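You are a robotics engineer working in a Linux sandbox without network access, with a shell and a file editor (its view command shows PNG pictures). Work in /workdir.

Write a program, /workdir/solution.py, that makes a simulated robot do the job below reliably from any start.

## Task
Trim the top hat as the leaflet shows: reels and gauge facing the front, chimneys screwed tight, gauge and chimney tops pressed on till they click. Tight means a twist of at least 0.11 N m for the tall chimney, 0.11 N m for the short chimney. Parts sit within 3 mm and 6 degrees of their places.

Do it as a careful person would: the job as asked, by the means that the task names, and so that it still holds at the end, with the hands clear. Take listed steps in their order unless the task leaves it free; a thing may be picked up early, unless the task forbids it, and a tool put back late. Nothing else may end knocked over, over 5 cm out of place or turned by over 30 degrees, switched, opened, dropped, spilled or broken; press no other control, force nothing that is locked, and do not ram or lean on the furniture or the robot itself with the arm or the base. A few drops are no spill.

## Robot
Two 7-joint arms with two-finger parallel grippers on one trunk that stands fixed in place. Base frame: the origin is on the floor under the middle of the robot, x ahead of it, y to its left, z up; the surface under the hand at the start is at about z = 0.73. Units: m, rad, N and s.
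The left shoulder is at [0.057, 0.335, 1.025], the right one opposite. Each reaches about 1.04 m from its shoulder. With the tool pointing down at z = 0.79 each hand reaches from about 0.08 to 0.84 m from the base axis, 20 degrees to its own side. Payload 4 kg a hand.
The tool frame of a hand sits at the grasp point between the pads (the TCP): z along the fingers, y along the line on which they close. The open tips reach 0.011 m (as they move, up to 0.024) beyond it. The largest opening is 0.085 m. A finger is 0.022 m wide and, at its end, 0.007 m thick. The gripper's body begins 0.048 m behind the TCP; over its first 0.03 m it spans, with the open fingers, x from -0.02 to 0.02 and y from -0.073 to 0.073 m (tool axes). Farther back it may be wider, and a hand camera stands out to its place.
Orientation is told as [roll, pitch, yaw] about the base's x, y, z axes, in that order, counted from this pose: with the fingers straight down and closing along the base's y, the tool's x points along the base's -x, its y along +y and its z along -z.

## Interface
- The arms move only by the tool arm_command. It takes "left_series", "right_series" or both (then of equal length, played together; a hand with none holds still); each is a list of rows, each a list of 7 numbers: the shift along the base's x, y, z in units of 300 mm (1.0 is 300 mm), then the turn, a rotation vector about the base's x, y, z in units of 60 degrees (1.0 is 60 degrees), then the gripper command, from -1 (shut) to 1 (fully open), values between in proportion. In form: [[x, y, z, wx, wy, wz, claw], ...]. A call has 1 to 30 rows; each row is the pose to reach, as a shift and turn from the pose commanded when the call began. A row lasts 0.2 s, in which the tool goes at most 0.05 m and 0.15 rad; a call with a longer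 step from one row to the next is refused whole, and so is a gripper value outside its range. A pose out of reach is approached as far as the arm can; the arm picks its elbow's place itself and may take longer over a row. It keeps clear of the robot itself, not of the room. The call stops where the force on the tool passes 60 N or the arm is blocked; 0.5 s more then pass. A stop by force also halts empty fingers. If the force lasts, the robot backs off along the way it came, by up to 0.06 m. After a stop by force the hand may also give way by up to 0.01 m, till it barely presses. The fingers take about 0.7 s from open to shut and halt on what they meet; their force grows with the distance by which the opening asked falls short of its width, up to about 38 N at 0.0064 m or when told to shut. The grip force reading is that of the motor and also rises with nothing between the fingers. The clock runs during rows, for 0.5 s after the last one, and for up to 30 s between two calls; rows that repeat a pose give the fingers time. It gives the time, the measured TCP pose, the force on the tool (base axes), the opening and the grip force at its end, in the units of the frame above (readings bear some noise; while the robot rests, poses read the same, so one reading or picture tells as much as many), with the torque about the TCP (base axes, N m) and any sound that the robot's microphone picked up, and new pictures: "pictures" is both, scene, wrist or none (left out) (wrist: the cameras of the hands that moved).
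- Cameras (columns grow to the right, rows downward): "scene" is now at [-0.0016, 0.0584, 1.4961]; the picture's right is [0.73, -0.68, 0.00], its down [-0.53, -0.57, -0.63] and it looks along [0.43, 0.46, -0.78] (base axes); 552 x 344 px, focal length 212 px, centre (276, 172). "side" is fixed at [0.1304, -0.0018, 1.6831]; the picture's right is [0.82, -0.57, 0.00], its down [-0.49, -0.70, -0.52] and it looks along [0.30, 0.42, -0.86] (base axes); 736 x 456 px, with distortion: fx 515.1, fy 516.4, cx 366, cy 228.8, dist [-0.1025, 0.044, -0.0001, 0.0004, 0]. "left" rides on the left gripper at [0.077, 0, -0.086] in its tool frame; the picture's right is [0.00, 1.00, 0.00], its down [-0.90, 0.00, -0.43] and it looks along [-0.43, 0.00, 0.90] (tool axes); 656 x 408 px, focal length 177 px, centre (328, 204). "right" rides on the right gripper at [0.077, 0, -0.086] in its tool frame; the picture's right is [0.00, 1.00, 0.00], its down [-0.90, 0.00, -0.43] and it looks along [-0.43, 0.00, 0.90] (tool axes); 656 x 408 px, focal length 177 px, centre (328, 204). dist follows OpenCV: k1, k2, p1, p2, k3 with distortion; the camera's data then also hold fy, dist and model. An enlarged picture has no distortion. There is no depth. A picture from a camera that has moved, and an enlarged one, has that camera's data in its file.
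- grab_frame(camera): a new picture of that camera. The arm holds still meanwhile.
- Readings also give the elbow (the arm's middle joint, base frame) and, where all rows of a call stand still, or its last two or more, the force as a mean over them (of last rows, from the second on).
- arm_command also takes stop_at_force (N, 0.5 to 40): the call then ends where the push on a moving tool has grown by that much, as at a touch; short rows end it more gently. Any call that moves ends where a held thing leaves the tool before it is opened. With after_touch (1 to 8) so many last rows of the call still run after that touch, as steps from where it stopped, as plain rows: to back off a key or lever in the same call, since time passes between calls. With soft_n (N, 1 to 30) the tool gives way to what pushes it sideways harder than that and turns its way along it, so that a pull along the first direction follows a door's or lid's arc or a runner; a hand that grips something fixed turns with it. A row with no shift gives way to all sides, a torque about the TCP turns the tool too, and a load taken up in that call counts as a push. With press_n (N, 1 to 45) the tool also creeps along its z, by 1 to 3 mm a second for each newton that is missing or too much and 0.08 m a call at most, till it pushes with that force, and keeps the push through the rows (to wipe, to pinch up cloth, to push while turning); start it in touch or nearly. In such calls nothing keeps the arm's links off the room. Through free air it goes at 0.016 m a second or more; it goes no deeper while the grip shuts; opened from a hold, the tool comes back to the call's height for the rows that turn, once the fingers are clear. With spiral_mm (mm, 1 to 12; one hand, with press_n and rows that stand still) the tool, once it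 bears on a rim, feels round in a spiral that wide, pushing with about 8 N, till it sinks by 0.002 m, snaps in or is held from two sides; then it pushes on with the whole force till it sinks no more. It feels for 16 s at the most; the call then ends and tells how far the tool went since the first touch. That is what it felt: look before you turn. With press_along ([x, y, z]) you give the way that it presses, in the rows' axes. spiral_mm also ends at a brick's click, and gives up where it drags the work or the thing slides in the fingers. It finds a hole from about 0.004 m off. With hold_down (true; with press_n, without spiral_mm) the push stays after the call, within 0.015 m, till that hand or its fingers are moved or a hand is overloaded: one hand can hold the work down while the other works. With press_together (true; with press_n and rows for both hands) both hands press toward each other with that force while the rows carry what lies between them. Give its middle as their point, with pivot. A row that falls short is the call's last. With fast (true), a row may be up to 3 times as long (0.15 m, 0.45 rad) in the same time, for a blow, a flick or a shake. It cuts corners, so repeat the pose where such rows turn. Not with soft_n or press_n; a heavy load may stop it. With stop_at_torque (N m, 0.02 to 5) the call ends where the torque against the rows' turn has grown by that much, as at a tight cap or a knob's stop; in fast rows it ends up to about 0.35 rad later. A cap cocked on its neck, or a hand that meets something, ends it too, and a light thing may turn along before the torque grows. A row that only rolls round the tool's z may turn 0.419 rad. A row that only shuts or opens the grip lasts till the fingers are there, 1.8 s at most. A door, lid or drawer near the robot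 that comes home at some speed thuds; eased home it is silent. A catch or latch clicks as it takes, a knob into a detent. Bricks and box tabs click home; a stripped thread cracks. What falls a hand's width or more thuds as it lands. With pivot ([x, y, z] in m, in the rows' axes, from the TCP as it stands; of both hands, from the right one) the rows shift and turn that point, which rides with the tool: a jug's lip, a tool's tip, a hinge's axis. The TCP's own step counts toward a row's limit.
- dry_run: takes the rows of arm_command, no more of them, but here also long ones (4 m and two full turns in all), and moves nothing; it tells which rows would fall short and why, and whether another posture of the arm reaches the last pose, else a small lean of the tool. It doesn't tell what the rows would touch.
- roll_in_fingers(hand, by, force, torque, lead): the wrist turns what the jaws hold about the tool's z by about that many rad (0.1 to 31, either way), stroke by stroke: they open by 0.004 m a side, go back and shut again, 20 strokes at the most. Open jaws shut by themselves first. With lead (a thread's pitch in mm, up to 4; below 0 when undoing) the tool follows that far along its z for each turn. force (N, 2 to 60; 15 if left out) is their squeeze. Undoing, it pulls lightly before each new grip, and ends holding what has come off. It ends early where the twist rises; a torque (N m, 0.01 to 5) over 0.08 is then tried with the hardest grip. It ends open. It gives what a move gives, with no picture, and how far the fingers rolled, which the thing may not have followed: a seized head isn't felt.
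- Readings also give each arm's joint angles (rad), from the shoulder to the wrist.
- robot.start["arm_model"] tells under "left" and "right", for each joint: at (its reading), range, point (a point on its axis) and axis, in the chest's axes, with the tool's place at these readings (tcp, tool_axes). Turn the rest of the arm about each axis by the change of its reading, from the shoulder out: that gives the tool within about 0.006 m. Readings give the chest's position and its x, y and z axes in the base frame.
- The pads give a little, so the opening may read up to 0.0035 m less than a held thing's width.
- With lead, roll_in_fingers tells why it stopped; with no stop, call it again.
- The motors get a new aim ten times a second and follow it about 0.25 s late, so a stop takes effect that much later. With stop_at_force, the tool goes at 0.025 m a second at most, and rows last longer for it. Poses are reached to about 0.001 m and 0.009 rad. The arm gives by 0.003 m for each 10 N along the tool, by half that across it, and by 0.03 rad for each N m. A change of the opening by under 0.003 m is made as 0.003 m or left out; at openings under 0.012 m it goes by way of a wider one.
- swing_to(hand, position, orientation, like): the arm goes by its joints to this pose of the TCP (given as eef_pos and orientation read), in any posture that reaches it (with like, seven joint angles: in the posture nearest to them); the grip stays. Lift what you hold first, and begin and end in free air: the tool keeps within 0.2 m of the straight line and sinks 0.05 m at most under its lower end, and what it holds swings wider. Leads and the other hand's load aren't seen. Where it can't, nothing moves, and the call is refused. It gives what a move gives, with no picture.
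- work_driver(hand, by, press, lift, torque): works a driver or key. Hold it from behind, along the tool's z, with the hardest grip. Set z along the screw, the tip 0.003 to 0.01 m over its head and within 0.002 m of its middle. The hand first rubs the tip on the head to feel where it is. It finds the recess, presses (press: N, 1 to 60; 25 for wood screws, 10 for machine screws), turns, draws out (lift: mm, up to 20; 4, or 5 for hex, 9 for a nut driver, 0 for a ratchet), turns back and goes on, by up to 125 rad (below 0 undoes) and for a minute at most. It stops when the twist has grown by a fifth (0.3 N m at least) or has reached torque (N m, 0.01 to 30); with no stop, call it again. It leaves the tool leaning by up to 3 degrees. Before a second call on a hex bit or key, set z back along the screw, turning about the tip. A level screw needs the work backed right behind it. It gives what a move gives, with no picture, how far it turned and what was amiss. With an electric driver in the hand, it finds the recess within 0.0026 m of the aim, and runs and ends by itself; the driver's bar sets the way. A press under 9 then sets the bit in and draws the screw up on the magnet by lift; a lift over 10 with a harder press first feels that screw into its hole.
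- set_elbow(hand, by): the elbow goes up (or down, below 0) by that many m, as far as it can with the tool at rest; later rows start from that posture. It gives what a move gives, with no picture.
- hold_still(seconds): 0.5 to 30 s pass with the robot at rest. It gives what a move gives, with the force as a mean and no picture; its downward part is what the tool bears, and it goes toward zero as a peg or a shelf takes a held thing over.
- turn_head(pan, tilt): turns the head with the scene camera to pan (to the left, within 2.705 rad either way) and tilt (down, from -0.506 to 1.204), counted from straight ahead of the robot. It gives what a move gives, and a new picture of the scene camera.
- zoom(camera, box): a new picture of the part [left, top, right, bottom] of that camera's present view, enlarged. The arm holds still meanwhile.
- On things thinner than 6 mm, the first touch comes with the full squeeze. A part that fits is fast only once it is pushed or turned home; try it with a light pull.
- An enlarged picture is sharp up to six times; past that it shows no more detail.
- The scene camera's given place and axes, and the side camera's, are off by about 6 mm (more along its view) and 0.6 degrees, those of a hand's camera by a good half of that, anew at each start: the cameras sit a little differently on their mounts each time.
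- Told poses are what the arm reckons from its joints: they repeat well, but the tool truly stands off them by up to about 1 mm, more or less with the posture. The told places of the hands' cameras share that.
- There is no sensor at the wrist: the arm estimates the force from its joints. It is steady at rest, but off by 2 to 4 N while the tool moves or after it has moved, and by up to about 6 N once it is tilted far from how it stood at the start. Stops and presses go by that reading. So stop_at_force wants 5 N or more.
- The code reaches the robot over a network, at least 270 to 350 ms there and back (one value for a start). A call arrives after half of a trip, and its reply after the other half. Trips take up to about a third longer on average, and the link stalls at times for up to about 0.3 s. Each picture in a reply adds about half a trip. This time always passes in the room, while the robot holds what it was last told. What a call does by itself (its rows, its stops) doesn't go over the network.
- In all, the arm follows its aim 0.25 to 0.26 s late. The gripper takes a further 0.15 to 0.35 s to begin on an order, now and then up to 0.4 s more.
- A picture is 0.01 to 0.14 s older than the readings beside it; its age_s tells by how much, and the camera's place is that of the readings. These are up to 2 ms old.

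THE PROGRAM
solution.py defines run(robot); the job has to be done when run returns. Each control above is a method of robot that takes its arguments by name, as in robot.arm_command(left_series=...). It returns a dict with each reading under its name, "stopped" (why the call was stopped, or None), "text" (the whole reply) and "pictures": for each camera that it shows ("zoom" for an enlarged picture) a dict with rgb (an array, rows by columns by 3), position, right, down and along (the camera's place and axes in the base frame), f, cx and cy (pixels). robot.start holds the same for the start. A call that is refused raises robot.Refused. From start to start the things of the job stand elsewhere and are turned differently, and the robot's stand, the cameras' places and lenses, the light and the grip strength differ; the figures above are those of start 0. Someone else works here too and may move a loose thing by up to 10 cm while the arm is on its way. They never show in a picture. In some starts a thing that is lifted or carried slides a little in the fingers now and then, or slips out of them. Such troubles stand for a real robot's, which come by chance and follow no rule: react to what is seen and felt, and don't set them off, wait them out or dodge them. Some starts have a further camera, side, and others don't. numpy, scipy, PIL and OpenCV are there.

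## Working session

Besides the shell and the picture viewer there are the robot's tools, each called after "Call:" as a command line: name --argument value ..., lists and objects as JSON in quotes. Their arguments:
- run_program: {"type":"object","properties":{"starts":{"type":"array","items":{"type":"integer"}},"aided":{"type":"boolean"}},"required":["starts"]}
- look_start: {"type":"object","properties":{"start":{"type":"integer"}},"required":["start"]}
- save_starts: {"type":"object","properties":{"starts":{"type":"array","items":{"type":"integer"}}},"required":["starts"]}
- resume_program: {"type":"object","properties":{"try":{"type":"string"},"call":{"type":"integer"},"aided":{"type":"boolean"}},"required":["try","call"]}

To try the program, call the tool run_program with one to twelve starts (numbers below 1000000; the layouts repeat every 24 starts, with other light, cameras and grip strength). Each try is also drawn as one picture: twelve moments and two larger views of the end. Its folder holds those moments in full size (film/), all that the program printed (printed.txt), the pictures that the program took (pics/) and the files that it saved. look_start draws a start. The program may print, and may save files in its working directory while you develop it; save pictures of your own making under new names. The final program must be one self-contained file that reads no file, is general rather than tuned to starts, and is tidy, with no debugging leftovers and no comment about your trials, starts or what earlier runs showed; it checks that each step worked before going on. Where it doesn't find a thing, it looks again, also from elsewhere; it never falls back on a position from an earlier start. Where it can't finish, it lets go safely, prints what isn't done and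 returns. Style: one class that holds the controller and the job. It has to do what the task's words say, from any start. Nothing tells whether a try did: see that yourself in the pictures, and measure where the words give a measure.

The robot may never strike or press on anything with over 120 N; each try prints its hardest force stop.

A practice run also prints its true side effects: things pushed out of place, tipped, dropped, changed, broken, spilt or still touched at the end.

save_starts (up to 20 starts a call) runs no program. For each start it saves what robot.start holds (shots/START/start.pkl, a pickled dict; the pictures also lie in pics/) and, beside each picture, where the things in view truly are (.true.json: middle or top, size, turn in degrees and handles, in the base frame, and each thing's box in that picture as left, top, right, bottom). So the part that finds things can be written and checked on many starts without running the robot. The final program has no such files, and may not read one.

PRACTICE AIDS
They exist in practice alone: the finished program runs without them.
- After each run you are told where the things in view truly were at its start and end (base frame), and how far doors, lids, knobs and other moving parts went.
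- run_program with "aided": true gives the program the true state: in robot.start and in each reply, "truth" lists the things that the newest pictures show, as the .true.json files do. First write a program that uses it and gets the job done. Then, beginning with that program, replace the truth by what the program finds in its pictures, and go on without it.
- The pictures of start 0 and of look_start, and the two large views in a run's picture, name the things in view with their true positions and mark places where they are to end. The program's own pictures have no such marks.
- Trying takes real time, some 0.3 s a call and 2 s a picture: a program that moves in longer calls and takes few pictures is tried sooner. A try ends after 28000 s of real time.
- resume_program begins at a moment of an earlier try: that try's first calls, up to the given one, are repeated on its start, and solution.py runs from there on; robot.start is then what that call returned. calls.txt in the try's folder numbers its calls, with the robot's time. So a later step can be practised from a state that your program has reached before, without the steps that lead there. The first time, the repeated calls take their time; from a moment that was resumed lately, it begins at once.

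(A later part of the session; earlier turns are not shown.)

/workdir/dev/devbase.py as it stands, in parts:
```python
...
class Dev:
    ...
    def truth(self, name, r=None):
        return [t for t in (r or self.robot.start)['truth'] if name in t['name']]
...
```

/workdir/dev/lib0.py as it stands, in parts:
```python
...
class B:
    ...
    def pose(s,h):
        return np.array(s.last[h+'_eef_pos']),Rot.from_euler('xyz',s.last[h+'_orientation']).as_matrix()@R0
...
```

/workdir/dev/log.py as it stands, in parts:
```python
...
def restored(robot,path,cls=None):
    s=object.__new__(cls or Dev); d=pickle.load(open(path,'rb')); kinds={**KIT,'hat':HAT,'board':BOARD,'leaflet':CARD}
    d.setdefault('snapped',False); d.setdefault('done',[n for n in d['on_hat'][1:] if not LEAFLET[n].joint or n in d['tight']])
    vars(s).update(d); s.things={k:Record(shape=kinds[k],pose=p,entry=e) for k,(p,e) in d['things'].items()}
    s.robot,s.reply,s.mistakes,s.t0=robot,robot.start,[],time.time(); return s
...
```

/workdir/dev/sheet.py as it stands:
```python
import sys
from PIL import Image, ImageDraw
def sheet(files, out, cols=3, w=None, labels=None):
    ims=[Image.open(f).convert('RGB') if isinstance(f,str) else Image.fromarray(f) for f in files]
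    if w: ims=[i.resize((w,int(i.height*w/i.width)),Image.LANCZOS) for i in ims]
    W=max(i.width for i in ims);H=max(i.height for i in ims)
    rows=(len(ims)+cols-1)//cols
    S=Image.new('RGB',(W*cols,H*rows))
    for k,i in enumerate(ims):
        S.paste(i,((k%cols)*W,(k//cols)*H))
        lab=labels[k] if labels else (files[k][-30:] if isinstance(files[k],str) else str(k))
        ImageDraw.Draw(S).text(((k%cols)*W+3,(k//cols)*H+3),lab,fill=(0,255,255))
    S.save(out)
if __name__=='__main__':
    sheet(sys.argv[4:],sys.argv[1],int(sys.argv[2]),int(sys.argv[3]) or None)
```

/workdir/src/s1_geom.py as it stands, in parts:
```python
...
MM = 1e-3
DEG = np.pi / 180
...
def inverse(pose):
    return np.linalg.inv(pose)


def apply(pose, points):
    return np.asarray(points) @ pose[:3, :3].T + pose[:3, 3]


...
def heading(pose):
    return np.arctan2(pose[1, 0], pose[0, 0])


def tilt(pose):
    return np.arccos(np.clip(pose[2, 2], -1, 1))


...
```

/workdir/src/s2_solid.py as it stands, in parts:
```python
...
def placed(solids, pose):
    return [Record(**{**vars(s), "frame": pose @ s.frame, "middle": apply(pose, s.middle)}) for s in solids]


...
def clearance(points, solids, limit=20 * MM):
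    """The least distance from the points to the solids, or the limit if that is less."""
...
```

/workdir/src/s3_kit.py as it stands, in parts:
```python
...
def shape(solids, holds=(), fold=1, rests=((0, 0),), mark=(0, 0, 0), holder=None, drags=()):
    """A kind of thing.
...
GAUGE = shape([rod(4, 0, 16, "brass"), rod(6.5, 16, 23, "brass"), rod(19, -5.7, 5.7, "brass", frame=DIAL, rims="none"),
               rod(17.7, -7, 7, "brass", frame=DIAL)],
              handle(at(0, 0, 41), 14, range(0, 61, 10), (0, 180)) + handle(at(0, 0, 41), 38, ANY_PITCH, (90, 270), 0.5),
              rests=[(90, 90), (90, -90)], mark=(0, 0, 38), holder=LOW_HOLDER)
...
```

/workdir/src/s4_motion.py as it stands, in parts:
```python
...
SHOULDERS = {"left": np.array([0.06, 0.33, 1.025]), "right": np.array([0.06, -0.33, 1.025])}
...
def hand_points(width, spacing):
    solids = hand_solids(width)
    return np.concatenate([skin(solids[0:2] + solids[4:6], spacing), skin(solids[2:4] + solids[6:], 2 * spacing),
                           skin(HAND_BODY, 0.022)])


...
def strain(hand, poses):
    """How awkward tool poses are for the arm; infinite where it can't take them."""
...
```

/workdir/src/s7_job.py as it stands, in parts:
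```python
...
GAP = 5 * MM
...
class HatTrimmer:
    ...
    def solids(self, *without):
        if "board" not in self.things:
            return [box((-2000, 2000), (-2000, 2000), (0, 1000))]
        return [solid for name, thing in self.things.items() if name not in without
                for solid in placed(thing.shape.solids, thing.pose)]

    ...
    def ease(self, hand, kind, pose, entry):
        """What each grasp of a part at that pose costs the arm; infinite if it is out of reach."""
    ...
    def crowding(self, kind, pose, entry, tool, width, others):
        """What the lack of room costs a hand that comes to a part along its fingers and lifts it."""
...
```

```bash
cd /workdir; cat dev/log.py dev/truth.py dev/ed.py dev/L.sh dev/c26.py dev/c31.py dev/mock.py; ls runs/039_start35 | head -50
```

```text
# ================================================================ dev logging
import pickle, time, re
def pack(view):
    d={k:v for k,v in vars(view).items() if k in('camera','f','centre','screens')}
    d['png']=cv2.imencode('.png',view.rgb)[1]; return d
class Dev(HatTrimmer):
    def __init__(s,robot):
        super().__init__(robot); s.T=list(robot.start.get('truth') or []); s.n=0; s.ncall=0; s.fresh=[]; s.t0=time.time()
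    def say(s,*a): print('[%d|%.0f]'%(s.ncall,s.reply['time']),*a,file=open('log.txt','a'))
    def call(s,name,**a):
        s.ncall+=1; r=super().call(name,**a)
        if r.get('truth') is not None and name in('zoom','grab_frame'):
            s.fresh=list(r['truth']); names={t['name'] for t in s.fresh}
            s.T=s.fresh+[t for t in s.T if t['name'] not in names or ('feather' in t['name'] and not any(np.linalg.norm(np.subtract(t['centre'],o['centre']))<.02 for o in s.fresh))]
        extra=[l for l in r['text'].split('\n') if re.search('heard|reach',l,re.I)]
        if name=='swing_to': s.say('swing',s.hand,np.round(r[s.hand+'_joint angles'],2),'psi %.0f'%(s.swivel()/DEG))
        if name=='roll_in_fingers': s.tw.append('%.2f%s'%(r.get('fingers rolled',9),'!' if r['stopped'] else ''))
        elif r.get('stopped') or extra:
            s.say('   ',name,'stopped:',r.get('stopped'),'F',np.round(r.get(s.hand+'_wrist_force',0),1),extra or '')
        return r
    def picture(s,points,margin):
        v=super().picture(points,margin); s.n+=1
        pickle.dump(dict(view=pack(v),tool=s.tool(),hand=s.hand,width=s.width(),mount=s.mount[s.hand],truth=s.fresh,allT=s.T,call=s.ncall,
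             by=[f.name for f in __import__('traceback').extract_stack()][::-1][1:6],on_hat=list(s.on_hat),
             things={k:(t.pose,t.entry) for k,t in s.things.items()},held=s.held and dict(vars(s.held))),open('v%03d.pkl'%s.n,'wb'))
        return v
    def vs(s,name):
        t=s.things.get(name); return versus(s.T,name,t.shape,t.pose) if t and s.T else ''
    def calibrate(s):
        m=s.mount[s.hand]; super().calibrate(); d,w=difference(m,s.mount[s.hand])
        s.say('calibrated',s.hand,s.calibrated,np.round(d*1e3,1),np.round(w/DEG,2),s.vs('hat'))
    def find_hat(s):
        super().find_hat(); s.say('hat',s.vs('hat'))
    def locate(s,name,view,*a,**k):
        n0=len(SHARES); before=s.things[name].pose; ok=super().locate(name,view,*a,**k); d,w=difference(before,s.things[name].pose)
        s.say('  locate v%d'%s.n,name,ok,*['%.2f'%x for x in SHARES[n0:]],'moved',np.round(d*1e3,1),'%.1f'%(np.linalg.norm(w)/DEG),'err',s.vs(name)); return ok
    def look_in_hand(s):
        n0=s.n; h=s.held; before=h.pose; ref=not h.imprint; super().look_in_hand(); k=s.things[h.name].shape; m=shift(k.mark); P=s.tool()@h.pose
        c=centre_of(h.name,k,P); t=true_of(s.fresh,h.name,c)
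        s.say('  %s v%d'%('BLIND' if n0==s.n else 'ref' if ref else 'inhand',s.n),'' if before is h.pose else 'SLID %s'%np.round(np.r_[difference(before@m,h.pose@m)][[0,2,4]]/(MM,MM,DEG),1),t and 'true-est tool %s tilt %d/%.0f'%(np.round((t['centre']-c)@s.tool()[:3,:3]*1e3,1),t['tilt'],tilt(P)/DEG))
    def plan(s,name):
        t0=time.time(); m=super().plan(name); lean=lambda T:np.arccos(min(1,-T[2,2]))/DEG; P=s.things[name].pose@m.grasp
        s.say('PLAN',name,m.hand,'lean %.0f/%.0f'%(lean(P),lean(m.goal)),'w %.1f'%(m.width*1e3),'' if m.place is LEAFLET[name] else '(stop)','%.1fs'%(time.time()-t0)); return m
    def grip(s,opening):
        w=super().grip(opening)
        if not opening and not getattr(s,'tw',0): s.say('  grip %.1f'%(w*1e3))
        return w
    def put(s,place,goal):
        super().put(place,goal); s.say('  put: above goal',np.round((s.tool()@s.held.pose-s.where(place))[:3,3]*1e3,1))
    def seating(s,name):
        r=super().seating(name); s.say('  seating v%d'%s.n,name,r[1],*['%.2f'%x for x in SHARES[-3:]],s.seated(name)); return r
    def seated(s,name):
        h=true_of(s.T,'hat'); 
        if h is None or name not in s.things: return ''
        H=flat_pose(*h['centre'][:2],BOARD_TOP,h['yaw']*DEG); t=true_of(s.T,name,s.things[name].pose[:3,3])
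        return t and 'TRUE in hat %s foot %.0f yaw %.0f tilt %d'%(np.round(apply(inverse(H),t['centre'])*1e3).astype(int),(t['foot_top_z'][0]-BOARD_TOP)*1e3,wrap((t['yaw']-h['yaw'])*DEG)/DEG,t['tilt'])
    def press(s,name):
        s.save(); s.say('PRESS',name)
        try: super().press(name)
        finally: s.say('  pressed lean %.0f'%(np.arccos(min(1,-s.tool()[2,2]))/DEG),s.snapped)
    def save(s):
        d={k:v for k,v in vars(s).items() if k not in('robot','reply','things','mistakes','t0','lens')}
        d['things']={k:(t.pose,t.entry) for k,t in s.things.items()}; d['lens']={h:{k:v for k,v in l.items() if k!='truth'} for h,l in s.lens.items()}
        d['where_']=list(s.reply['left_eef_pos'])+list(s.reply['right_eef_pos']); pickle.dump(d,open('state_%d_%d.pkl'%(s.ncall,s.reply['time']*10),'wb'))
    def bring(s,name): s.tw=[]; s.save(); s.say('BRING',name); super().bring(name)
    def screw(s,name):
        s.save(); s.say('SCREW',name); s.tw=[0]
        try: super().screw(name)
        finally: s.say('  twists',*s.tw,'lean %.0f'%(np.arccos(min(1,-s.tool()[2,2]))/DEG),s.seated(name),'hat',true_of(s.T,'hat') and true_of(s.T,'hat')['yaw'])
    def drag(s,name,move,pose,mark): super().drag(name,move,pose,mark); s.say('  dragged',name,s.vs(name),'to goal',np.round(np.r_[difference(s.things[name].pose,pose)][[0,1,5]]/(MM,MM,DEG),1))
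    def slide_hat(s,pose,name): s.save(); s.say('SLIDE',name); super().slide_hat(pose,name); s.say('  hat',s.vs('hat'))
    def get_ready(s):
        if 'board' not in s.things: super().get_ready()
    def find_card(s):
        super().find_card(); r=inverse(s.things['hat'].pose)@s.things['leaflet'].pose; s.say('card v%d %.2f'%(s.n,LAST[0]),np.round(r[:2,3]*1e3),'%.1f'%(heading(r)/DEG))
    def look_over(s,spots,eyes,height,margin):
        n=s.n; r=super().look_over(spots,eyes,height,margin); s.say('round' if height>0.27 else 'close',n+1,s.n,s.hand,np.round(apply(inverse(s.things['board'].pose),spots[0])*1e3)[:2],s.missing()[:5]); return r
    def accept(s,views,sight,least):
        old=set(s.things); super().accept(views,sight,least)
        for k in s.things:
            if k not in old: s.things[k].share=max(x[0] for x in sight if x[2] is s.things[k].pose)
    def survey(s,names):
        try: HatTrimmer.survey(s,names)
        finally:
            ok=[]
            for k,v in s.things.items():
                if k in names:
                    c=centre_of(k,v.shape,v.pose); t=true_of(s.T,k,c); sh=getattr(v,'share',0)
                    if t is None or np.linalg.norm(c-t['centre'])>0.003 or abs(tilt(v.pose)/DEG-t['tilt'])>4 or (v.shape.fold<=2 and abs(wrap((heading(v.pose)-t['yaw']*DEG)*v.shape.fold))>12*DEG): s.say('  found',k,s.vs(k),'%.2f'%sh)
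                    else: ok.append('%s %.2f'%(k[:3]+k[-1],sh))
            s.say('  ok',*ok,'missing',s.missing())
_init=Trouble.__init__
def _loud(self,*a):
    _init(self,*a)
    if DEV and a[0]!='too many tries':
        DEV[0].say('TROUBLE',*a); COUNT[0]+=1
        if COUNT[0]>PATIENCE: raise Quit(a[0])
class Quit(Exception): pass
COUNT=[0]; PATIENCE=7; RESUME=None
def restored(robot,path,cls=None):
    s=object.__new__(cls or Dev); d=pickle.load(open(path,'rb')); kinds={**KIT,'hat':HAT,'board':BOARD,'leaflet':CARD}
    d.setdefault('snapped',False); d.setdefault('done',[n for n in d['on_hat'][1:] if not LEAFLET[n].joint or n in d['tight']])
    vars(s).update(d); s.things={k:Record(shape=kinds[k],pose=p,entry=e) for k,(p,e) in d['things'].items()}
    s.robot,s.reply,s.mistakes,s.t0=robot,robot.start,[],time.time(); return s
Trouble.__init__=_loud; DEV=[]
LAST=[0]; SHARES=[]
_fit_edges=fit_edges
def fit_edges(*a,**k):
    r=_fit_edges(*a,**k); LAST[0]=r[1]; SHARES.append(r[1]); return r
def state_for(robot):
    import glob,os
    now=robot.start['time']; T=[t for t in robot.start.get('truth') or [] if t['name']=='felt top hat']
    F=[f for f in glob.glob('/workdir/runs/*/state_*_*.pkl') if abs(int(f[:-4].split('_')[-1])-now*10)<8]
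    def score(f):
        d=pickle.load(open(f,'rb'))
        if 'where_' in d: return (np.linalg.norm(np.subtract(d['where_'],robot.start['left_eef_pos']+robot.start['right_eef_pos']))>0.002,-os.path.getmtime(f))
        return (0.5+(T and np.linalg.norm(d['things']['hat'][0][:2,3]-T[0]['centre'][:2])>0.01),-os.path.getmtime(f))
    f=min(F,key=score); print('resumed from',f,now); return restored(robot,f)
def run(robot):
    DEV.append(state_for(robot) if robot.start['time']>1 else Dev(robot))
    try: DEV[0].run()
    except (Trouble,Quit) as e: print('FAILED',e)
    print('real %.0f s, sim %.0f s, pictures %d'%(time.time()-DEV[0].t0,DEV[0].reply['time'],DEV[0].n))
NAMES={'hat':'felt top hat','band':'leather hatband','plate':'crown plate','cone':'cone cowl','ball':'ball whistle','gauge':'steam gauge','board':'grey project board'}
def true_of(T,name,near=None):
    key=NAMES.get(name, 'copper feather' if name.endswith(' feather') else name.replace(' reel',' thread reel'))
    c=[t for t in T if t['name']==key]
    if near is not None and c: return min(c,key=lambda t:np.linalg.norm(np.array(t['centre'])-near))
    return c[0] if c else None
def centre_of(name,kind,pose):
    if name=='hat': return apply(pose,(0,0,0.055))
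    if name=='band': return apply(pose,(0,-0.0148,0.017))
    return apply(pose,(kind.points.min(0)+kind.points.max(0))/2*(0,0,1))
def versus(T,name,kind,pose):
    if name in('board','leaflet') or 'holder' in name: return ''
    c=centre_of(name,kind,pose); t=true_of(T,name,c)
    if t is None: return 'notruth'
    d=(c-t['centre'])*1e3
    s='d(%.1f %.1f %.1f)'%tuple(d)+' tilt %.0f/%d'%(tilt(pose)/DEG,t['tilt'])
    if kind.fold<=2: s+=' dyaw %.1f'%(wrap((heading(pose)-t['yaw']*DEG)*kind.fold)/kind.fold/DEG)
    return s
import re
def sub(a,b,f='src/s7_job.py'):
    s=open(f).read(); assert s.count(a)==1,(s.count(a),a); open(f,'w').write(s.replace(a,b))
def method(name,new,f='src/s7_job.py'):
    s=open(f).read(); m=re.search(r'^    def %s\(.*?\n\n(?=    def |    # -----|\ndef )'%name,s,re.S|re.M); assert m,name
    open(f,'w').write(s[:m.start()]+(new.strip('\n')+'\n\n' if new else '')+s[m.end():])
def func(name,new,f):
    s=open(f).read()+'\0'; m=re.search(r'^def %s\(.*?(\n\n\n|\n*\0)'%name,s,re.S|re.M); assert m,name
    open(f,'w').write((s[:m.start()]+(new.strip('\n')+'\n\n\n' if new else '')+s[m.end():]).rstrip('\0'))
cat /workdir/runs/$1/log.txt | sed 's/stopped: stopped in row \([0-9]*\) (\(left\|right\) hand): the force on the tool changed.*got F/TOUCH row \1 F/; s/    arm_command stopped: None/    ran/; s/arm_command //' | cut -c1-${2:-170}
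exec(open('/workdir/dev/lib.py').read()); exec(open('/workdir/dev/truth.py').read())
import re
KINDS={**KIT,'hat':HAT,'board':BOARD,'leaflet':CARD}
def rebuild(d):
    s=object.__new__(HatTrimmer); s.things={k:Record(shape=KINDS[k],pose=p,entry=e) for k,(p,e) in d['things'].items()}
    s.on_hat=list(d['on_hat']); s.held=d['held'] and Record(**d['held']); s.hand=d['hand']; s.tool=lambda hand=None:d['tool']; return s
if __name__=='__main__':
  for run in sorted(glob.glob('/workdir/runs/'+sys.argv[1])):
    run=os.path.basename(run)
    for k,name in re.findall(r'check v(\d+) ([a-z ]+) (?:True|False)',logof(run)):
        d=loadv(run,int(k)); v=d['v']
        if 'on_hat' not in d: continue
        s=rebuild(d); place=LEAFLET[name]; kind=place.shape
        s.locate(place.carrier,v,0.006,3*DEG); target=s.where(place); sc=s.screens(name)
        if place.joint=='screw': target=raised(target,THREAD)
        out=[]
        SP=np.array([1.5*MM,1.5*MM,0.5*MM,1.5*DEG,1.5*DEG,3*DEG])
        for h in (0,4,8,12):
            pose,share=track([v],kind.solids,[raised(target,h*MM)],0.004,1.5*MM,SP,sc)
            out.append('%.2f (%.1f %.1f)'%(max(share,evidence([v],kind,pose,share,sc)),np.hypot(*(pose-target)[:2,3])*1e3,(pose-target)[2,3]*1e3))
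        t=true_of(d['truth'],name,target[:3,3])
        print(run[:3],run[9:],k,name[:7].ljust(7),*out,t and np.round((t['centre']-centre_of(name,kind,target))*1e3,1))
exec(open('/workdir/dev/c26.py').read().split("if __name__")[0])
run,a,b,name=sys.argv[1],int(sys.argv[2]),int(sys.argv[3]),sys.argv[4]
D=[loadv(run,k) for k in range(a,b+1)]; V=[d['v'] for d in D]
N=len(glob.glob('runs/%s/v*.pkl'%run)); last=loadv(run,N); s=rebuild(last); s.mistakes=[]; kind=KIT[name]
for n in list(s.things):
    if KINDS[n] is kind or (kind.holder and KINDS[n] is kind.holder): del s.things[n]
T=[t for t in last['allT'] if true_of([t],name)]
spots=[np.array([*t['centre'][:2],BOARD_TOP]) for t in T]
points=np.unique(np.round(np.concatenate([spot+grid(0.15,0.004) for spot in spots])/0.004),axis=0)*0.004
points[:,2]=s.floor(points); points=points[np.min([distance(solid,points+0.012*Z) for solid in s.solids('board')],0)>0.005]
print(T)
for finder in (busy_spots,gleaming_spots):
    M=finder(V,points,s.solids('board'),8); print(finder.__name__,[np.round((m-spots[0])[:2]*1e3).astype(int).tolist() for m in M])
    for m in M:
        if min(np.linalg.norm(m-p) for p in spots)<0.03:
            for lying in (False,True):
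                for sh,k,p,st in part_sightings(V,[kind],m,lying,s.solids('board')): print('  ',np.round((m-spots[0])*1e3),lying,'%.2f'%sh,versus(T,name,k,p),len(views_of(V,m)))
for p in spots:
    p=p.copy(); p[2]=s.floor(p[None])[0]
    for lying in (False,True):
        for sh,k,q,st in part_sightings(V,[kind],p,lying,s.solids('board')): print(' at truth',lying,'%.2f'%sh,versus(T,name,k,q),len(views_of(V,p)))
    if kind is BALL: print([ (round(float(gleam(v,apply(shift(p),kind.mark+0.6*(kind.points-kind.mark))).max()),2), round(float(gleam(v,p[None]+0.023*Z)[0]),2)) for v in V if inside(v,project(v,p),5)])
exec(open('/workdir/dev/lib.py').read()); exec(open('/workdir/dev/truth.py').read())
class R:
    class Refused(Exception): pass
CARDAT={0:(1,185),1:(-8,185),2:(3,176),3:(14,194),4:(-16,189),5:(13,186),6:(9,170),7:(-6,179),8:(7,176),9:(-54,192),10:(-25,200),11:(8,185)}
def from_truth(t,kind,name):
    c=np.array(t['centre'])
    if t['tilt']<15:
        p=flat_pose(*c[:2],t['foot_top_z'][0] if t['tilt']<1 else 0.739,t['yaw']*DEG)
        return p@at(0,14.8)@at(0,0,0,BYAW) if name=='band' else p
    rest=min(kind.rests,key=lambda r:abs(tilt(r)/DEG-t['tilt']))
    return flat_pose(*c[:2],0.73 if c[2]<0.745 and name=='cone' else 0.739,t['yaw']*DEG+YAW)@rest
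class Mock(HatTrimmer):
    def __init__(s,n):
        r=R(); r.start=pickle.load(open(f'shots/{n}/start.pkl','rb')); super().__init__(r); s.reply=dict(r.start); s.clock=0; s.pics=0; s.log=[]; s.n=n
        s.T=[]
        for f in glob.glob(f'shots/{n}/pics/*.true.json'):
            T=json.load(open(f)); T=T if isinstance(T,list) else T['things']
            s.T+=[t for t in T if not any(t['centre']==o['centre'] for o in s.T)]
        s.want=0; s.first=True
    def call(s,name,**a):
        s.reply['stopped']=None
        if name=='arm_command':
            rows=np.array(a[s.hand+'_series']); T0=s.tool(); prev=T0
            for r in rows:
                T=nudge(T0,np.r_[r[:3]*0.3,r[3:6]*60*DEG]); d,w=difference(prev,T); prev=T
                assert np.linalg.norm(d)<0.05 and np.linalg.norm(w)<0.15,(d,w)
                st=arm_state(s.hand,T)
                if s.things and (st[0]>0.733 or st[0]<0.24 or st[1]>2.1 or abs(st[2])>2.95) and not(s.log and s.log[-1][0]=='!'): s.log.append('!reach%s'%np.round(st,3))
            s.clock+=0.2*len(rows)+0.85
            s.reply[s.hand+'_eef_pos']=T[:3,3]; s.reply[s.hand+'_orientation']=Rotation.from_matrix((T@FINGERS_DOWN)[:3,:3]).as_euler('xyz')
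            s.reply[s.hand+'_gripper_width']=s.opening[s.hand] or s.want
            j=[0]*7; j[6]=arm_state(s.hand,T)[2]*(1 if s.hand=='left' else -1); j[1]=1; s.reply[s.hand+'_joint angles']=j; s.reply['text']='click'
        return s.reply
    def swivel(s): return SWIVEL
    def well_posed(s): return True
    def working_pose(s):
        t0=time.time(); p=super().working_pose(); d,w=difference(s.home,p); s.log.append('hat %.0f %.0f %.0fs'%(np.linalg.norm(d)*1e3,w[2]/DEG,time.time()-t0)); return p
    def picture(s,*a): s.pics+=1; return Record()
    def locate(s,*a,**k): return True
    def look_in_hand(s): s.pics+=1
    def take_hold(s,name,hand,grasp,width): s.want=width; return super().take_hold(name,hand,grasp,width)
    def roll_tight(s,tool,sweep): return True
    def press(s,name):
        s.snapped=True; super().press(name); s.log.append('press:%s %.0f'%(s.hand[0],np.arccos(min(1,-s.tool()[2,2]))/DEG))
    def check(s,name):
        s.on_hat.append(name); s.pics+=1
        if LEAFLET[name].joint=='screw': s.things[name].pose=raised(s.things[name].pose,THREAD)
        if name==STOP: raise SystemExit
    def get_ready(s):
        t=true_of(s.T,'hat'); H=flat_pose(*t['centre'][:2],BOARD_TOP,t['yaw']*DEG); top=apply(H,0.09*Z)
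        s.use(s.nearest_hand(top)); s.view_from(top+0.12*toward_arm(s.hand,top)+0.3*Z,top)
        s.note('hat',HAT,H); s.note('board',BOARD,H); s.note('leaflet',CARD,H@at(*CARDAT.get(s.n,(0,185)),-9))
        s.calibrated=[h for h in SHOULDERS if h==s.hand or np.linalg.norm(H[:2,3]-SHOULDERS[h][:2])<0.87]
        F=[t for t in s.T if 'feather' in t['name']]
        for name,p in LEAFLET.items():
            t=F.pop() if 'feather' in name else true_of(s.T,name)
            s.note(name,p.shape,from_truth(t,p.shape,name))
            if p.shape.holder and t['tilt']<5:
                s.things[name].entry=p.shape.holder.solids[0].z[1]; s.note(s.missing(p.shape.holder)[0],p.shape.holder,s.things[name].pose)
        if 'gauge holder' not in s.things: s.note('gauge holder',LOW_HOLDER,H@at(180,120))
    def travel(s,goal,*b):
        t0=time.time(); super().travel(goal,*b)
        if time.time()-t0>2: s.log.append('travel %.0fs'%(time.time()-t0))
    def plan(s,name):
        t0=time.time(); m=super().plan(name); lean=lambda T:np.arccos(min(1,-T[2,2]))/DEG; P=s.things[name].pose@m.grasp
        s.log.append('%s:%s %.0f/%.0f%s%s%s'%(name[:3]+name[-1],m.hand[0],lean(P),lean(m.goal),'v'*bool(min(P[2,0],m.goal[2,0])<-0.1),'' if m.place is LEAFLET[name] else '(stop w%.0f)'%(m.width*1e3),' %.0fs'%(time.time()-t0) if time.time()-t0>1.5 else '')); return m
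    def strokes(s,name):
        t0=time.time(); r=super().strokes(name); s.log.append('screw:%s %.0f sw%.0f %.0fs'%(r[0][0],np.arccos(min(1,-r[1][2,2]))/DEG,r[3]/DEG,time.time()-t0)); return r
YAW=0; BYAW=0; STOP=None
def mock(n):
    m=Mock(n); t0=time.time()
    try: m.trim(); m.park()
    except Trouble as e: m.log.append('FAIL '+str(e))
    except SystemExit: pass
    print(n,'cpu %.0f sim %.0f pics %d'%(time.time()-t0,m.clock,m.pics),', '.join(m.log),flush=True)
if __name__=='__main__':
  if sys.argv[1]=='band':
    STOP='band'
    for n in map(int,sys.argv[2:]):
        for BYAW in (0,90,180,270): mock(n)
  else:
    for n in map(int,sys.argv[1:]): mock(n)
calls.txt
film
film.png
log.txt
pics
printed.txt
solution.py
state_101_2719.pkl
state_114_2994.pkl
state_129_3264.pkl
state_144_3555.pkl
state_159_3830.pkl
state_172_4077.pkl
state_187_4339.pkl
state_222_5608.pkl
state_237_5910.pkl
state_274_7258.pkl
state_299_7702.pkl
state_307_7834.pkl
state_322_8094.pkl
state_330_8219.pkl
state_40_1464.pkl
state_56_1818.pkl
state_71_2134.pkl
state_86_2402.pkl
v001.pkl
v002.pkl
v003.pkl
v004.pkl
v005.pkl
v006.pkl
v007.pkl
v008.pkl
v009.pkl
v010.pkl
v011.pkl
v012.pkl
v013.pkl
v014.pkl
v015.pkl
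v016.pkl
v017.pkl
v018.pkl
v019.pkl
v020.pkl
v021.pkl
v022.pkl
v023.pkl
v024.pkl
v025.pkl
```

```bash
cd /workdir; cp -r src src_bak39; cat dev/lib.py dev/c22.py; sh dev/L.sh 039_start35 150 | head -60; echo ...; sh dev/L.sh 039_start35 150 | tail -22
```

```text
import sys,glob,pickle,time,json
sys.path.insert(0,'/workdir/dev')
for _f in sorted(glob.glob('/workdir/src/s*.py')): exec(compile(open(_f).read(),_f,'exec'))
from sheet import sheet
from util import load
np.set_printoptions(suppress=True,precision=4,linewidth=160)
def draw(view, items, scale=1, gamma=0.8):
    im=(255*(np.clip(view.rgb,0,255)/255)**gamma).astype(np.uint8)
    im=cv2.resize(im,None,fx=scale,fy=scale,interpolation=cv2.INTER_CUBIC)
    for solids,pose in items:
        P,px,n=seen_edges(view,solids,pose,4)
        for q in px[inside(view,px,0)]:
            x,y=((q+0.5)*scale).astype(int); im[y:y+max(1,scale//2+1),x:x+max(1,scale//2+1)]=(0,255,0)
    return im
def loadv(run,k):
    d=pickle.load(open(f'/workdir/runs/{run}/v{k:03d}.pkl','rb')); v=d['view']
    rgb=cv2.imdecode(v['png'],1); cx,cy=v['centre']+0.5
    d['v']=make_view(dict(rgb=rgb,f=v['f'],cx=cx,cy=cy),v['camera'],v['screens']); return d
def rounds(run):
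    import re
    return [(int(a),int(b),h) for a,b,h in re.findall(r'round (\d+) (\d+) (\w+)',logof(run))]

import os
def logof(run):
    f=f'/workdir/runs/{run}/log.txt'; return open(f if os.path.exists(f) else f'/workdir/runs/{run}/printed.txt').read()
def crop(v,pt,half,items,size=200):
    c=project(v,pt); r=half*v.f/np.linalg.norm(pt-v.camera[:3,3])*1.15; k=size/2/r
    im=cv2.warpAffine(v.rgb,np.array([[k,0,size/2-k*c[0]],[0,k,size/2-k*c[1]]]),(size,size),flags=cv2.INTER_CUBIC)
    for solids,pose in items:
        for q in seen_edges(v,solids,pose,5/k)[1]:
            x,y=((q-c)*k+size/2).round().astype(int)
            if 0<=x<size and 0<=y<size: im[y:y+1+size//300,x:x+1+size//300]=(0,255,255)
    return im
exec(open('/workdir/dev/lib.py').read()); exec(open('/workdir/dev/truth.py').read())
KINDS={**KIT,'hat':HAT,'board':BOARD,'leaflet':CARD}
ims=[];lab=[]
for a in sys.argv[1:]:
    run,k=a.split(':'); d=loadv(run,int(k)); v=d['v']
    S=[s for n,(p,e) in d['things'].items() if n not in('board','leaflet',d['held'] and d['held']['name']) for s in placed(KINDS[n].solids,p)]
    if d['held']: S+=placed(KINDS[d['held']['name']].solids,d['tool']@d['held']['pose'])
    S.sort(key=lambda s:-np.linalg.norm(s.middle-v.camera[:3,3]))
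    ims.append(draw(v,[(S,np.eye(4))])); lab.append(a+' f%.0f'%v.f)
sheet(ims,'dev/a.png',2,None,lab)
[1|8] swing right [-1.84  0.47 -1.84  1.67  0.46  1.6   0.05] psi 43
[2|17] swing left [-1.84  0.48 -1.84  1.67  0.46  1.61  0.04] psi 43
[4|20] hat d(2.9 -4.7 -0.0) tilt 0/0 dyaw -1.0
[10|33] calibrated left ['left'] [-2.8  1.7 -3.8] [-0.26 -0.14  0.03] d(0.5 -0.8 -0.0) tilt 0/0 dyaw -0.8
[13|39] card v5 0.87 [  3. 186.] -0.4
[28|56] round 6 17 left [ 130. -110.] ['band', 'red reel', 'yellow reel', 'green reel', 'blue reel']
[32|93] close 18 19 left [339.  14.] ['band', 'short chimney', 'gauge']
[36|109] close 20 21 left [199.  94.] ['band', 'gauge']
[40|146] round 22 23 left [-320.    0.] ['band']
[40|146]   ok plae 0.77 rigr 0.64 lefr 0.60 cone 0.84 blul 0.70 redl 0.77 purl 0.71 taly 0.72 grel 0.77 yell 0.73 ball 0.81 shoy 0.59 gaue 0.50 band 0
[40|146] BRING band
[40|146] PLAN band left lean 20/20 w 56.7  0.1s
[42|152]   locate v24 band True 0.67 0.67 moved [ 1.3 -0.1  0. ] 0.3 err d(0.2 -0.6 0.0) tilt 0/0 dyaw -0.3
[45|160]   grip 56.4
[46|160]   ref v25  true-est tool [ 0.2 -0.7  0.1] tilt 0/0
[50|169]   inhand v26  true-est tool [ 0.2 -0.8  0.9] tilt 0/0
[51|169]   locate v27 hat True 0.72 0.73 moved [-0.9  0.7  0. ] 1.1 err d(-0.4 -0.2 -0.0) tilt 0/0 dyaw -1.9
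[53|179]   put: above goal [-0.8 -0.1  0.3]
[56|182]   locate v28 hat True 0.64 0.63 moved [0.1 0.4 0. ] 0.0 err d(-0.3 0.2 -0.0) tilt 0/0 dyaw -1.9
[56|182]   seating v28 band True 0.71 0.71 0.41 TRUE in hat [  0 -16  21] foot 4 yaw -2 tilt 0
[56|182] BRING red reel
[56|182] PLAN red reel left lean 15/15 w 27.5  0.2s
[58|190]   locate v29 red reel True 0.84 0.84 moved [ 0.7 -0.5  0. ] 0.0 err d(-0.2 -0.7 -0.0) tilt 0/0
[61|196]   grip 27.9
[62|196]   ref v30  true-est tool [-0.1  0.3 -0.1] tilt 0/0
[65|203]   inhand v31  true-est tool [-0.8  0.1 -0.2] tilt 0/0
[66|203]   locate v32 band True 0.58 0.57 0.64 moved [ 0.1 -0.8  0. ] 0.0 err d(0.9 -0.8 -0.0) tilt 0/0 dyaw 0.1
[68|210]   put: above goal [0.3 0.3 0.7]
[71|213]   locate v33 band True 0.72 0.72 0.69 moved [-0.5  1.1  0. ] 0.1 err d(0.5 0.2 -0.0) tilt 0/0 dyaw 0.2
[71|213]   seating v33 red reel True 0.79 0.79 0.73 TRUE in hat [-91 -67  25] foot 7 yaw 112 tilt 0
[71|213] BRING yellow reel
[71|213] PLAN yellow reel left lean 15/15 w 27.5  0.1s
[73|218]   locate v34 yellow reel True 0.88 0.88 moved [ 0.6 -0.4  0. ] 0.0 err d(0.4 -0.8 -0.0) tilt 0/0
[76|224]   grip 26.7
[77|224]   ref v35  true-est tool [-0.9  0.  -0.3] tilt 0/0
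[80|230]   inhand v36  true-est tool [-0.2 -0.1 -0.4] tilt 0/0
[81|230]   locate v37 band True 0.63 0.63 0.62 moved [ 0.3 -0.4  0. ] 0.2 err d(0.8 -0.1 -0.0) tilt 0/0 dyaw -0.0
[83|236]   put: above goal [ 0.2 -0.2  0.2]
[86|240]   locate v38 band True 0.66 0.66 0.58 moved [-0.7  0.3  0. ] 0.2 err d(0.2 0.2 -0.0) tilt 0/0 dyaw -0.2
[86|240]   seating v38 yellow reel True 0.78 0.78 0.70 TRUE in hat [ -53 -101   25] foot 7 yaw 79 tilt 0
[86|240] BRING green reel
[86|240] PLAN green reel left lean 15/15 w 27.5  0.1s
[88|247]   locate v39 green reel True 0.76 0.76 moved [ 0.4 -0.8  0. ] 0.0 err d(0.2 -0.8 -0.0) tilt 0/0
[91|253]   grip 27.9
[92|253]   ref v40  true-est tool [ 0.2 -0.4  0. ] tilt 0/0
[95|262]   inhand v41  true-est tool [ 0.2  0.1 -1.1] tilt 1/0
[96|262]   locate v42 band True 0.60 0.60 0.58 moved [ 0.3 -0.1  0. ] 0.1 err d(0.5 0.1 -0.0) tilt 0/0 dyaw -0.1
[98|268]   put: above goal [ 0.  -0.1  0.1]
[101|272]   locate v43 band True 0.56 0.56 0.59 moved [ 0. -0.  0.] 0.1 err d(0.5 0.1 -0.0) tilt 0/0 dyaw -0.2
[101|272]   seating v43 green reel True 0.80 0.80 0.66 TRUE in hat [  -4 -115   25] foot 7 yaw 164 tilt 0
[101|272] BRING blue reel
[101|272] PLAN blue reel left lean 15/15 w 27.5  0.3s
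[103|278]   locate v44 blue reel True 0.87 0.88 moved [-0.3 -1.1  0. ] 0.0 err d(-1.0 -1.4 -0.0) tilt 0/0
[106|284]   grip 27.6
[107|284]   ref v45  true-est tool [-0.9  0.4 -0.3] tilt 0/0
[108|286] TROUBLE the blue reel sits badly in the fingers
[110|291]   inhand v46  true-est tool [-1.4 -0.3 -0. ] tilt 0/0
[112|296]   put: above goal [ 0.8 -0.   0.2]
[114|299] BRING blue reel
[114|299] PLAN blue reel left lean 0/0 w 27.5  0.6s
...
[307|783] PLAN ball left lean 0/0 w 22.0  0.2s
[309|788]   locate v87 ball True 0.46 0.37 moved [1.2 0.4 0. ] 0.0 err d(-0.2 -0.2 0.2) tilt 0/0
[312|794]   grip 21.7
[313|794]   ref v88  true-est tool [-0.1 -0.2  0.3] tilt 1/0
[316|801]   inhand v89  true-est tool [0.7 0.  0.2] tilt 1/0
[317|801]   locate v90 short chimney True 0.52 0.52 0.49 moved [-0.9 -0.4  0. ] 1.7 err d(-1.5 -0.3 0.5) tilt 0/0
[319|806]   put: above goal [ 0.5  0.3 -0.1]
[322|809]   locate v91 short chimney True 0.58 0.58 0.47 moved [ 0.2 -1.   0. ] 0.0 err d(-1.3 -1.3 0.5) tilt 0/0
[322|809]   seating v91 ball True 0.76 0.76 0.46 TRUE in hat [ 34  16 145] foot 132 yaw 71 tilt 0
[322|809] PRESS ball
[324|812]   locate v92 ball True 0.56 0.56 0.58 moved [-0.3  0.5  0. ] 0.1 err d(-1.6 -0.8 0.2) tilt 0/0
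[329|820]     ran F [-1.6  0.9 18.5] ['heard: snap']
[330|822]   pressed lean 1 True
[330|822] BRING gauge
[330|822] TROUBLE no way to bring the gauge to its place
[330|822] BRING gauge
[330|822] TROUBLE no way to bring the gauge to its place
[330|822] BRING gauge
[330|822] TROUBLE no way to bring the gauge to its place
[330|822] BRING gauge
[330|822] TROUBLE no way to bring the gauge to its place
[332|829] swing left [-1.84  0.48 -1.85  1.67  0.46  1.61  0.04] psi 44
```

```bash
cd /workdir; sh dev/L.sh 039_start35 150 | grep -v "locate\|inhand\|ref v\|grip" | sed -n 28,80p; cat > dev/c40.py <<'E'
exec(open('/workdir/dev/lib.py').read()); exec(open('/workdir/dev/truth.py').read()); exec(open('/workdir/dev/log.py').read())
class R:
    class Refused(Exception): pass
    start={}
def state(path):
    s=restored(R(),path,HatTrimmer); return s
if __name__=='__main__':
    s=state(glob.glob('runs/039_start35/state_330_*')[0]); B=inverse(s.things['board'].pose)
    for k,t in s.things.items(): print(k,np.round(apply(B,t.pose[:3,3])*1e3),'%.0f %.0f'%(tilt(t.pose)/DEG,heading(B@t.pose)/DEG))
    print(s.things['gauge'].pose, [t for t in s.T if 'gauge' in t['name']], s.calibrated, SHOULDERS, s.things['hat'].pose)
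    k=GAUGE; t=s.things['gauge']
    for h in SHOULDERS:
        c=s.ease(h,k,t.pose,0); print(h,np.isfinite(c).sum())
        ok=[(round(float(c[i,0]),1),round(s.crowding(k,t.pose,0,t.pose@k.grasps[i,0],k.widths[i],s.solids('gauge')),1),i) for i in np.flatnonzero(np.isfinite(c[:,0]))]; print(ok)
E
OMP_NUM_THREADS=1 python3 dev/c40.py
```

```text
[101|272] PLAN blue reel left lean 15/15 w 27.5  0.3s
[108|286] TROUBLE the blue reel sits badly in the fingers
[112|296]   put: above goal [ 0.8 -0.   0.2]
[114|299] BRING blue reel
[114|299] PLAN blue reel left lean 0/0 w 27.5  0.6s
[126|323]   put: above goal [-0.2 -0.3  0.1]
[129|326]   seating v51 blue reel True 0.87 0.88 0.62 TRUE in hat [  46 -105   25] foot 7 yaw 57 tilt 0
[129|326] BRING purple reel
[129|326] PLAN purple reel left lean 0/0 w 27.5  0.8s
[141|351]   put: above goal [ 0.  -0.2  0.5]
[144|356]   seating v56 purple reel True 0.84 0.84 0.60 TRUE in hat [ 87 -75  25] foot 7 yaw 108 tilt 0
[144|356] BRING plate
[144|356] PLAN plate left lean 0/0 w 20.0  0.2s
[156|380]   put: above goal [-0.   0.3 -0.5]
[159|383]   seating v61 plate True 0.86 0.86 0.54 TRUE in hat [ -1  -4 101] foot 92 yaw 0 tilt 0
[159|383] BRING short chimney
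[159|383] PLAN short chimney left lean 16/16 w 26.0 (stop) 1.4s
[170|405]   put: above goal [ 0.6  0.4 -0.7]
[172|408] BRING short chimney
[172|408] PLAN short chimney left lean 61/30 w 27.5  0.2s
[184|431]   put: above goal [0.7 0.4 2.8]
[187|434]   seating v69 short chimney True 0.65 0.65 0.21 TRUE in hat [ 33  16 122] foot 99 yaw 73 tilt 0
[187|434] SCREW short chimney
[222|561]   twists 0 0.61 0.33! lean 0 TRUE in hat [ 34  16 118] foot 95 yaw 46 tilt 0 hat -91.0
[222|561] BRING tall chimney
[222|561] PLAN tall chimney left lean 0/0 w 27.5  0.3s
[234|587]   put: above goal [-0.5  0.1  3.3]
[237|591]   seating v76 tall chimney True 0.70 0.71 0.51 TRUE in hat [-34  16 133] foot 99 yaw 43 tilt 0
[237|591] SCREW tall chimney
[274|726]   twists 0 0.61 0.61 0.04! lean 0 TRUE in hat [-35  16 129] foot 95 yaw 22 tilt 0 hat -92.0
[274|726] BRING cone
[274|726] PLAN cone left lean 0/0 w 34.0  0.2s
[286|751]     TOUCH row 5 F [-0.7 -0.5  2.2] 
[287|753]     TOUCH row 3 F [0.  0.8 0.8] 
[288|754]     TOUCH row 3 F [0.  1.4 0.9] 
[294|764]     TOUCH row 6 F [-0.4  0.5  2. ] 
[295|766]     TOUCH row 3 F [0.  0.  0.8] 
[296|767]   put: above goal [-0.4 -0.1 -2.4]
[299|770]   seating v85 cone True 0.79 0.79 0.44 TRUE in hat [-35  16 166] foot 154 yaw -92 tilt 0
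[299|770] PRESS cone
[306|781]     ran F [-1.3 -1.8 15.6] ['heard: snap']
[307|783]   pressed lean 0 True
[307|783] BRING ball
[307|783] PLAN ball left lean 0/0 w 22.0  0.2s
[319|806]   put: above goal [ 0.5  0.3 -0.1]
[322|809]   seating v91 ball True 0.76 0.76 0.46 TRUE in hat [ 34  16 145] foot 132 yaw 71 tilt 0
[322|809] PRESS ball
[329|820]     ran F [-1.6  0.9 18.5] ['heard: snap']
[330|822]   pressed lean 1 True
[330|822] BRING gauge
[330|822] TROUBLE no way to bring the gauge to its place
[330|822] BRING gauge
[330|822] TROUBLE no way to bring the gauge to its place
hat [-0.  5.  0.] 0 -5
board [-0.  0.  0.] 0 -0
leaflet [  3. 186.  -9.] 0 -0
plate [-1.  0. 92.] 0 -2
right feather [313. 127.  -0.] 0 -4
first feather holder [313. 127.  -0.] 0 -4
left feather [253. 126.  -0.] 0 -4
second feather holder [253. 126.  -0.] 0 -4
cone [-33.  24. 154.] 0 -5
blue reel [  41. -101.    6.] 0 -69
red reel [-95. -57.   7.] 0 -147
purple reel [ 84. -73.   6.] 0 -43
tall chimney [-33.  24.  96.] 0 -5
green reel [  -9. -109.    7.] 0 -95
yellow reel [-58. -93.   7.] 0 -121
ball [ 35.  18. 132.] 0 -5
gauge holder [178. 121.  -0.] 0 90
short chimney [35. 18. 95.] 0 -5
gauge [217. 128.   7.] 89 -30
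band [0. 5. 4.] 0 -5
[[-0.497   0.0195 -0.8675  0.5191]
 [-0.8677 -0.0031  0.497   0.3873]
 [ 0.007   0.9998  0.0185  0.7464]
 [ 0.      0.      0.      1.    ]] [{'name': 'steam gauge', 'centre': [0.494, 0.403, 0.746], 'size': [0.038, 0.014, 0.06], 'yaw': -115.0, 'tilt': 90, 'foot_top_z': [0.739, 0.753]}] ['left'] {'left': array([0.06 , 0.33 , 1.025]), 'right': array([ 0.06 , -0.33 ,  1.025])} [[-0.0799  0.9968  0.      0.3955]
 [-0.9968 -0.0799  0.      0.6043]
 [ 0.      0.      1.      0.739 ]
 [ 0.      0.      0.      1.    ]]
left 8
[(1.5, inf, np.int64(277)), (2.2, inf, np.int64(279)), (1.4, inf, np.int64(291)), (2.1, inf, np.int64(292)), (2.1, inf, np.int64(293)), (2.4, inf, np.int64(305)), (3.1, inf, np.int64(306)), (4.4, inf, np.int64(320))]
right 0
[]
```

```bash
cd /workdir; cat > dev/c41.py <<'E'
exec(open('/workdir/dev/c40.py').read().split("if __name__=='__main__':\n    s=state")[0])
s=state(glob.glob('runs/039_start35/state_330_*')[0]); B=inverse(s.things['board'].pose)
k=GAUGE; t=s.things['gauge']; c=s.ease('left',k,t.pose,0)
for i in np.flatnonzero(np.isfinite(c[:,0])):
    T=t.pose@k.grasps[i,0]; P=apply(T,hand_points(round((k.widths[i]+2*GAP)/MM),4*MM))
    r={n:round(clearance(P,placed(x.shape.solids,x.pose))*1e3,1) for n,x in s.things.items()}
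    print(i,k.widths[i],'lean %.0f'%(np.arccos(-T[2,2])/DEG),np.round(apply(B,T[:3,3])*1e3),{n:v for n,v in r.items() if v<8})
tools=t.pose@k.grasps; st=strain('left',tools)
for i in np.flatnonzero(np.isfinite(st[:,0])&(k.widths>0.03)): print(i,'lean %.0f'%(np.arccos(-tools[i,0,2,2])/DEG), round(tools[i,0,2,3]-0.739,4), c[i,0])
E
OMP_NUM_THREADS=1 python3 dev/c41.py; python3 dev/c22.py 039_start35:20 039_start35:21
```

```text
277 0.038 lean 14 [194.  88.  26.] {'board': np.float64(2.6), 'gauge holder': np.float64(-3.2), 'gauge': np.float64(5.0)}
279 0.038 lean 14 [197.  93.  29.] {'board': np.float64(5.1), 'gauge holder': np.float64(-2.8), 'gauge': np.float64(5.0)}
291 0.038 lean 1 [197.  93.  27.] {'board': np.float64(5.0), 'left feather': np.float64(5.8), 'gauge holder': np.float64(-3.2), 'gauge': np.float64(5.0)}
292 0.038 lean 1 [194.  88.  28.] {'board': np.float64(6.1), 'left feather': np.float64(5.6), 'gauge holder': np.float64(-0.6), 'gauge': np.float64(5.0)}
293 0.038 lean 1 [200.  98.  28.] {'board': np.float64(5.9), 'left feather': np.float64(3.4), 'gauge holder': np.float64(-2.6), 'gauge': np.float64(5.0)}
305 0.038 lean 16 [199.  97.  26.] {'board': np.float64(2.3), 'left feather': np.float64(0.3), 'gauge holder': np.float64(-3.2), 'gauge': np.float64(5.0)}
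306 0.038 lean 16 [197.  92.  29.] {'board': np.float64(4.9), 'left feather': np.float64(2.6), 'gauge holder': np.float64(-1.0), 'gauge': np.float64(5.0)}
320 0.038 lean 31 [199.  97.  28.] {'board': np.float64(3.9), 'left feather': np.float64(-1.1), 'gauge holder': np.float64(-1.6), 'gauge': np.float64(5.0)}
273 lean 14 0.012 inf
274 lean 14 0.0159 inf
275 lean 14 0.0198 inf
276 lean 14 0.0237 inf
277 lean 14 0.0266 1.4538951453686482
278 lean 14 0.0261 inf
279 lean 14 0.029 2.153879901154611
287 lean 1 0.0122 inf
288 lean 1 0.0162 inf
289 lean 1 0.0202 inf
290 lean 1 0.0242 inf
291 lean 1 0.0272 1.3600820381453376
292 lean 1 0.0283 2.0600822555562237
293 lean 1 0.028 2.060079722624597
301 lean 16 0.012 inf
302 lean 16 0.0158 inf
303 lean 16 0.0197 inf
304 lean 16 0.0235 inf
305 lean 16 0.0264 2.3889404709311224
306 lean 16 0.029 3.088940863649717
307 lean 16 0.0257 inf
315 lean 31 0.0116 inf
316 lean 31 0.015 inf
317 lean 31 0.0184 inf
318 lean 31 0.0219 inf
319 lean 31 0.0244 inf
320 lean 31 0.0284 4.413047270597701
321 lean 31 0.0222 inf
329 lean 46 0.0109 inf
330 lean 46 0.0137 inf
331 lean 46 0.0165 inf
332 lean 46 0.0193 inf
333 lean 46 0.0213 inf
334 lean 46 0.0264 inf
335 lean 46 0.0177 inf
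```

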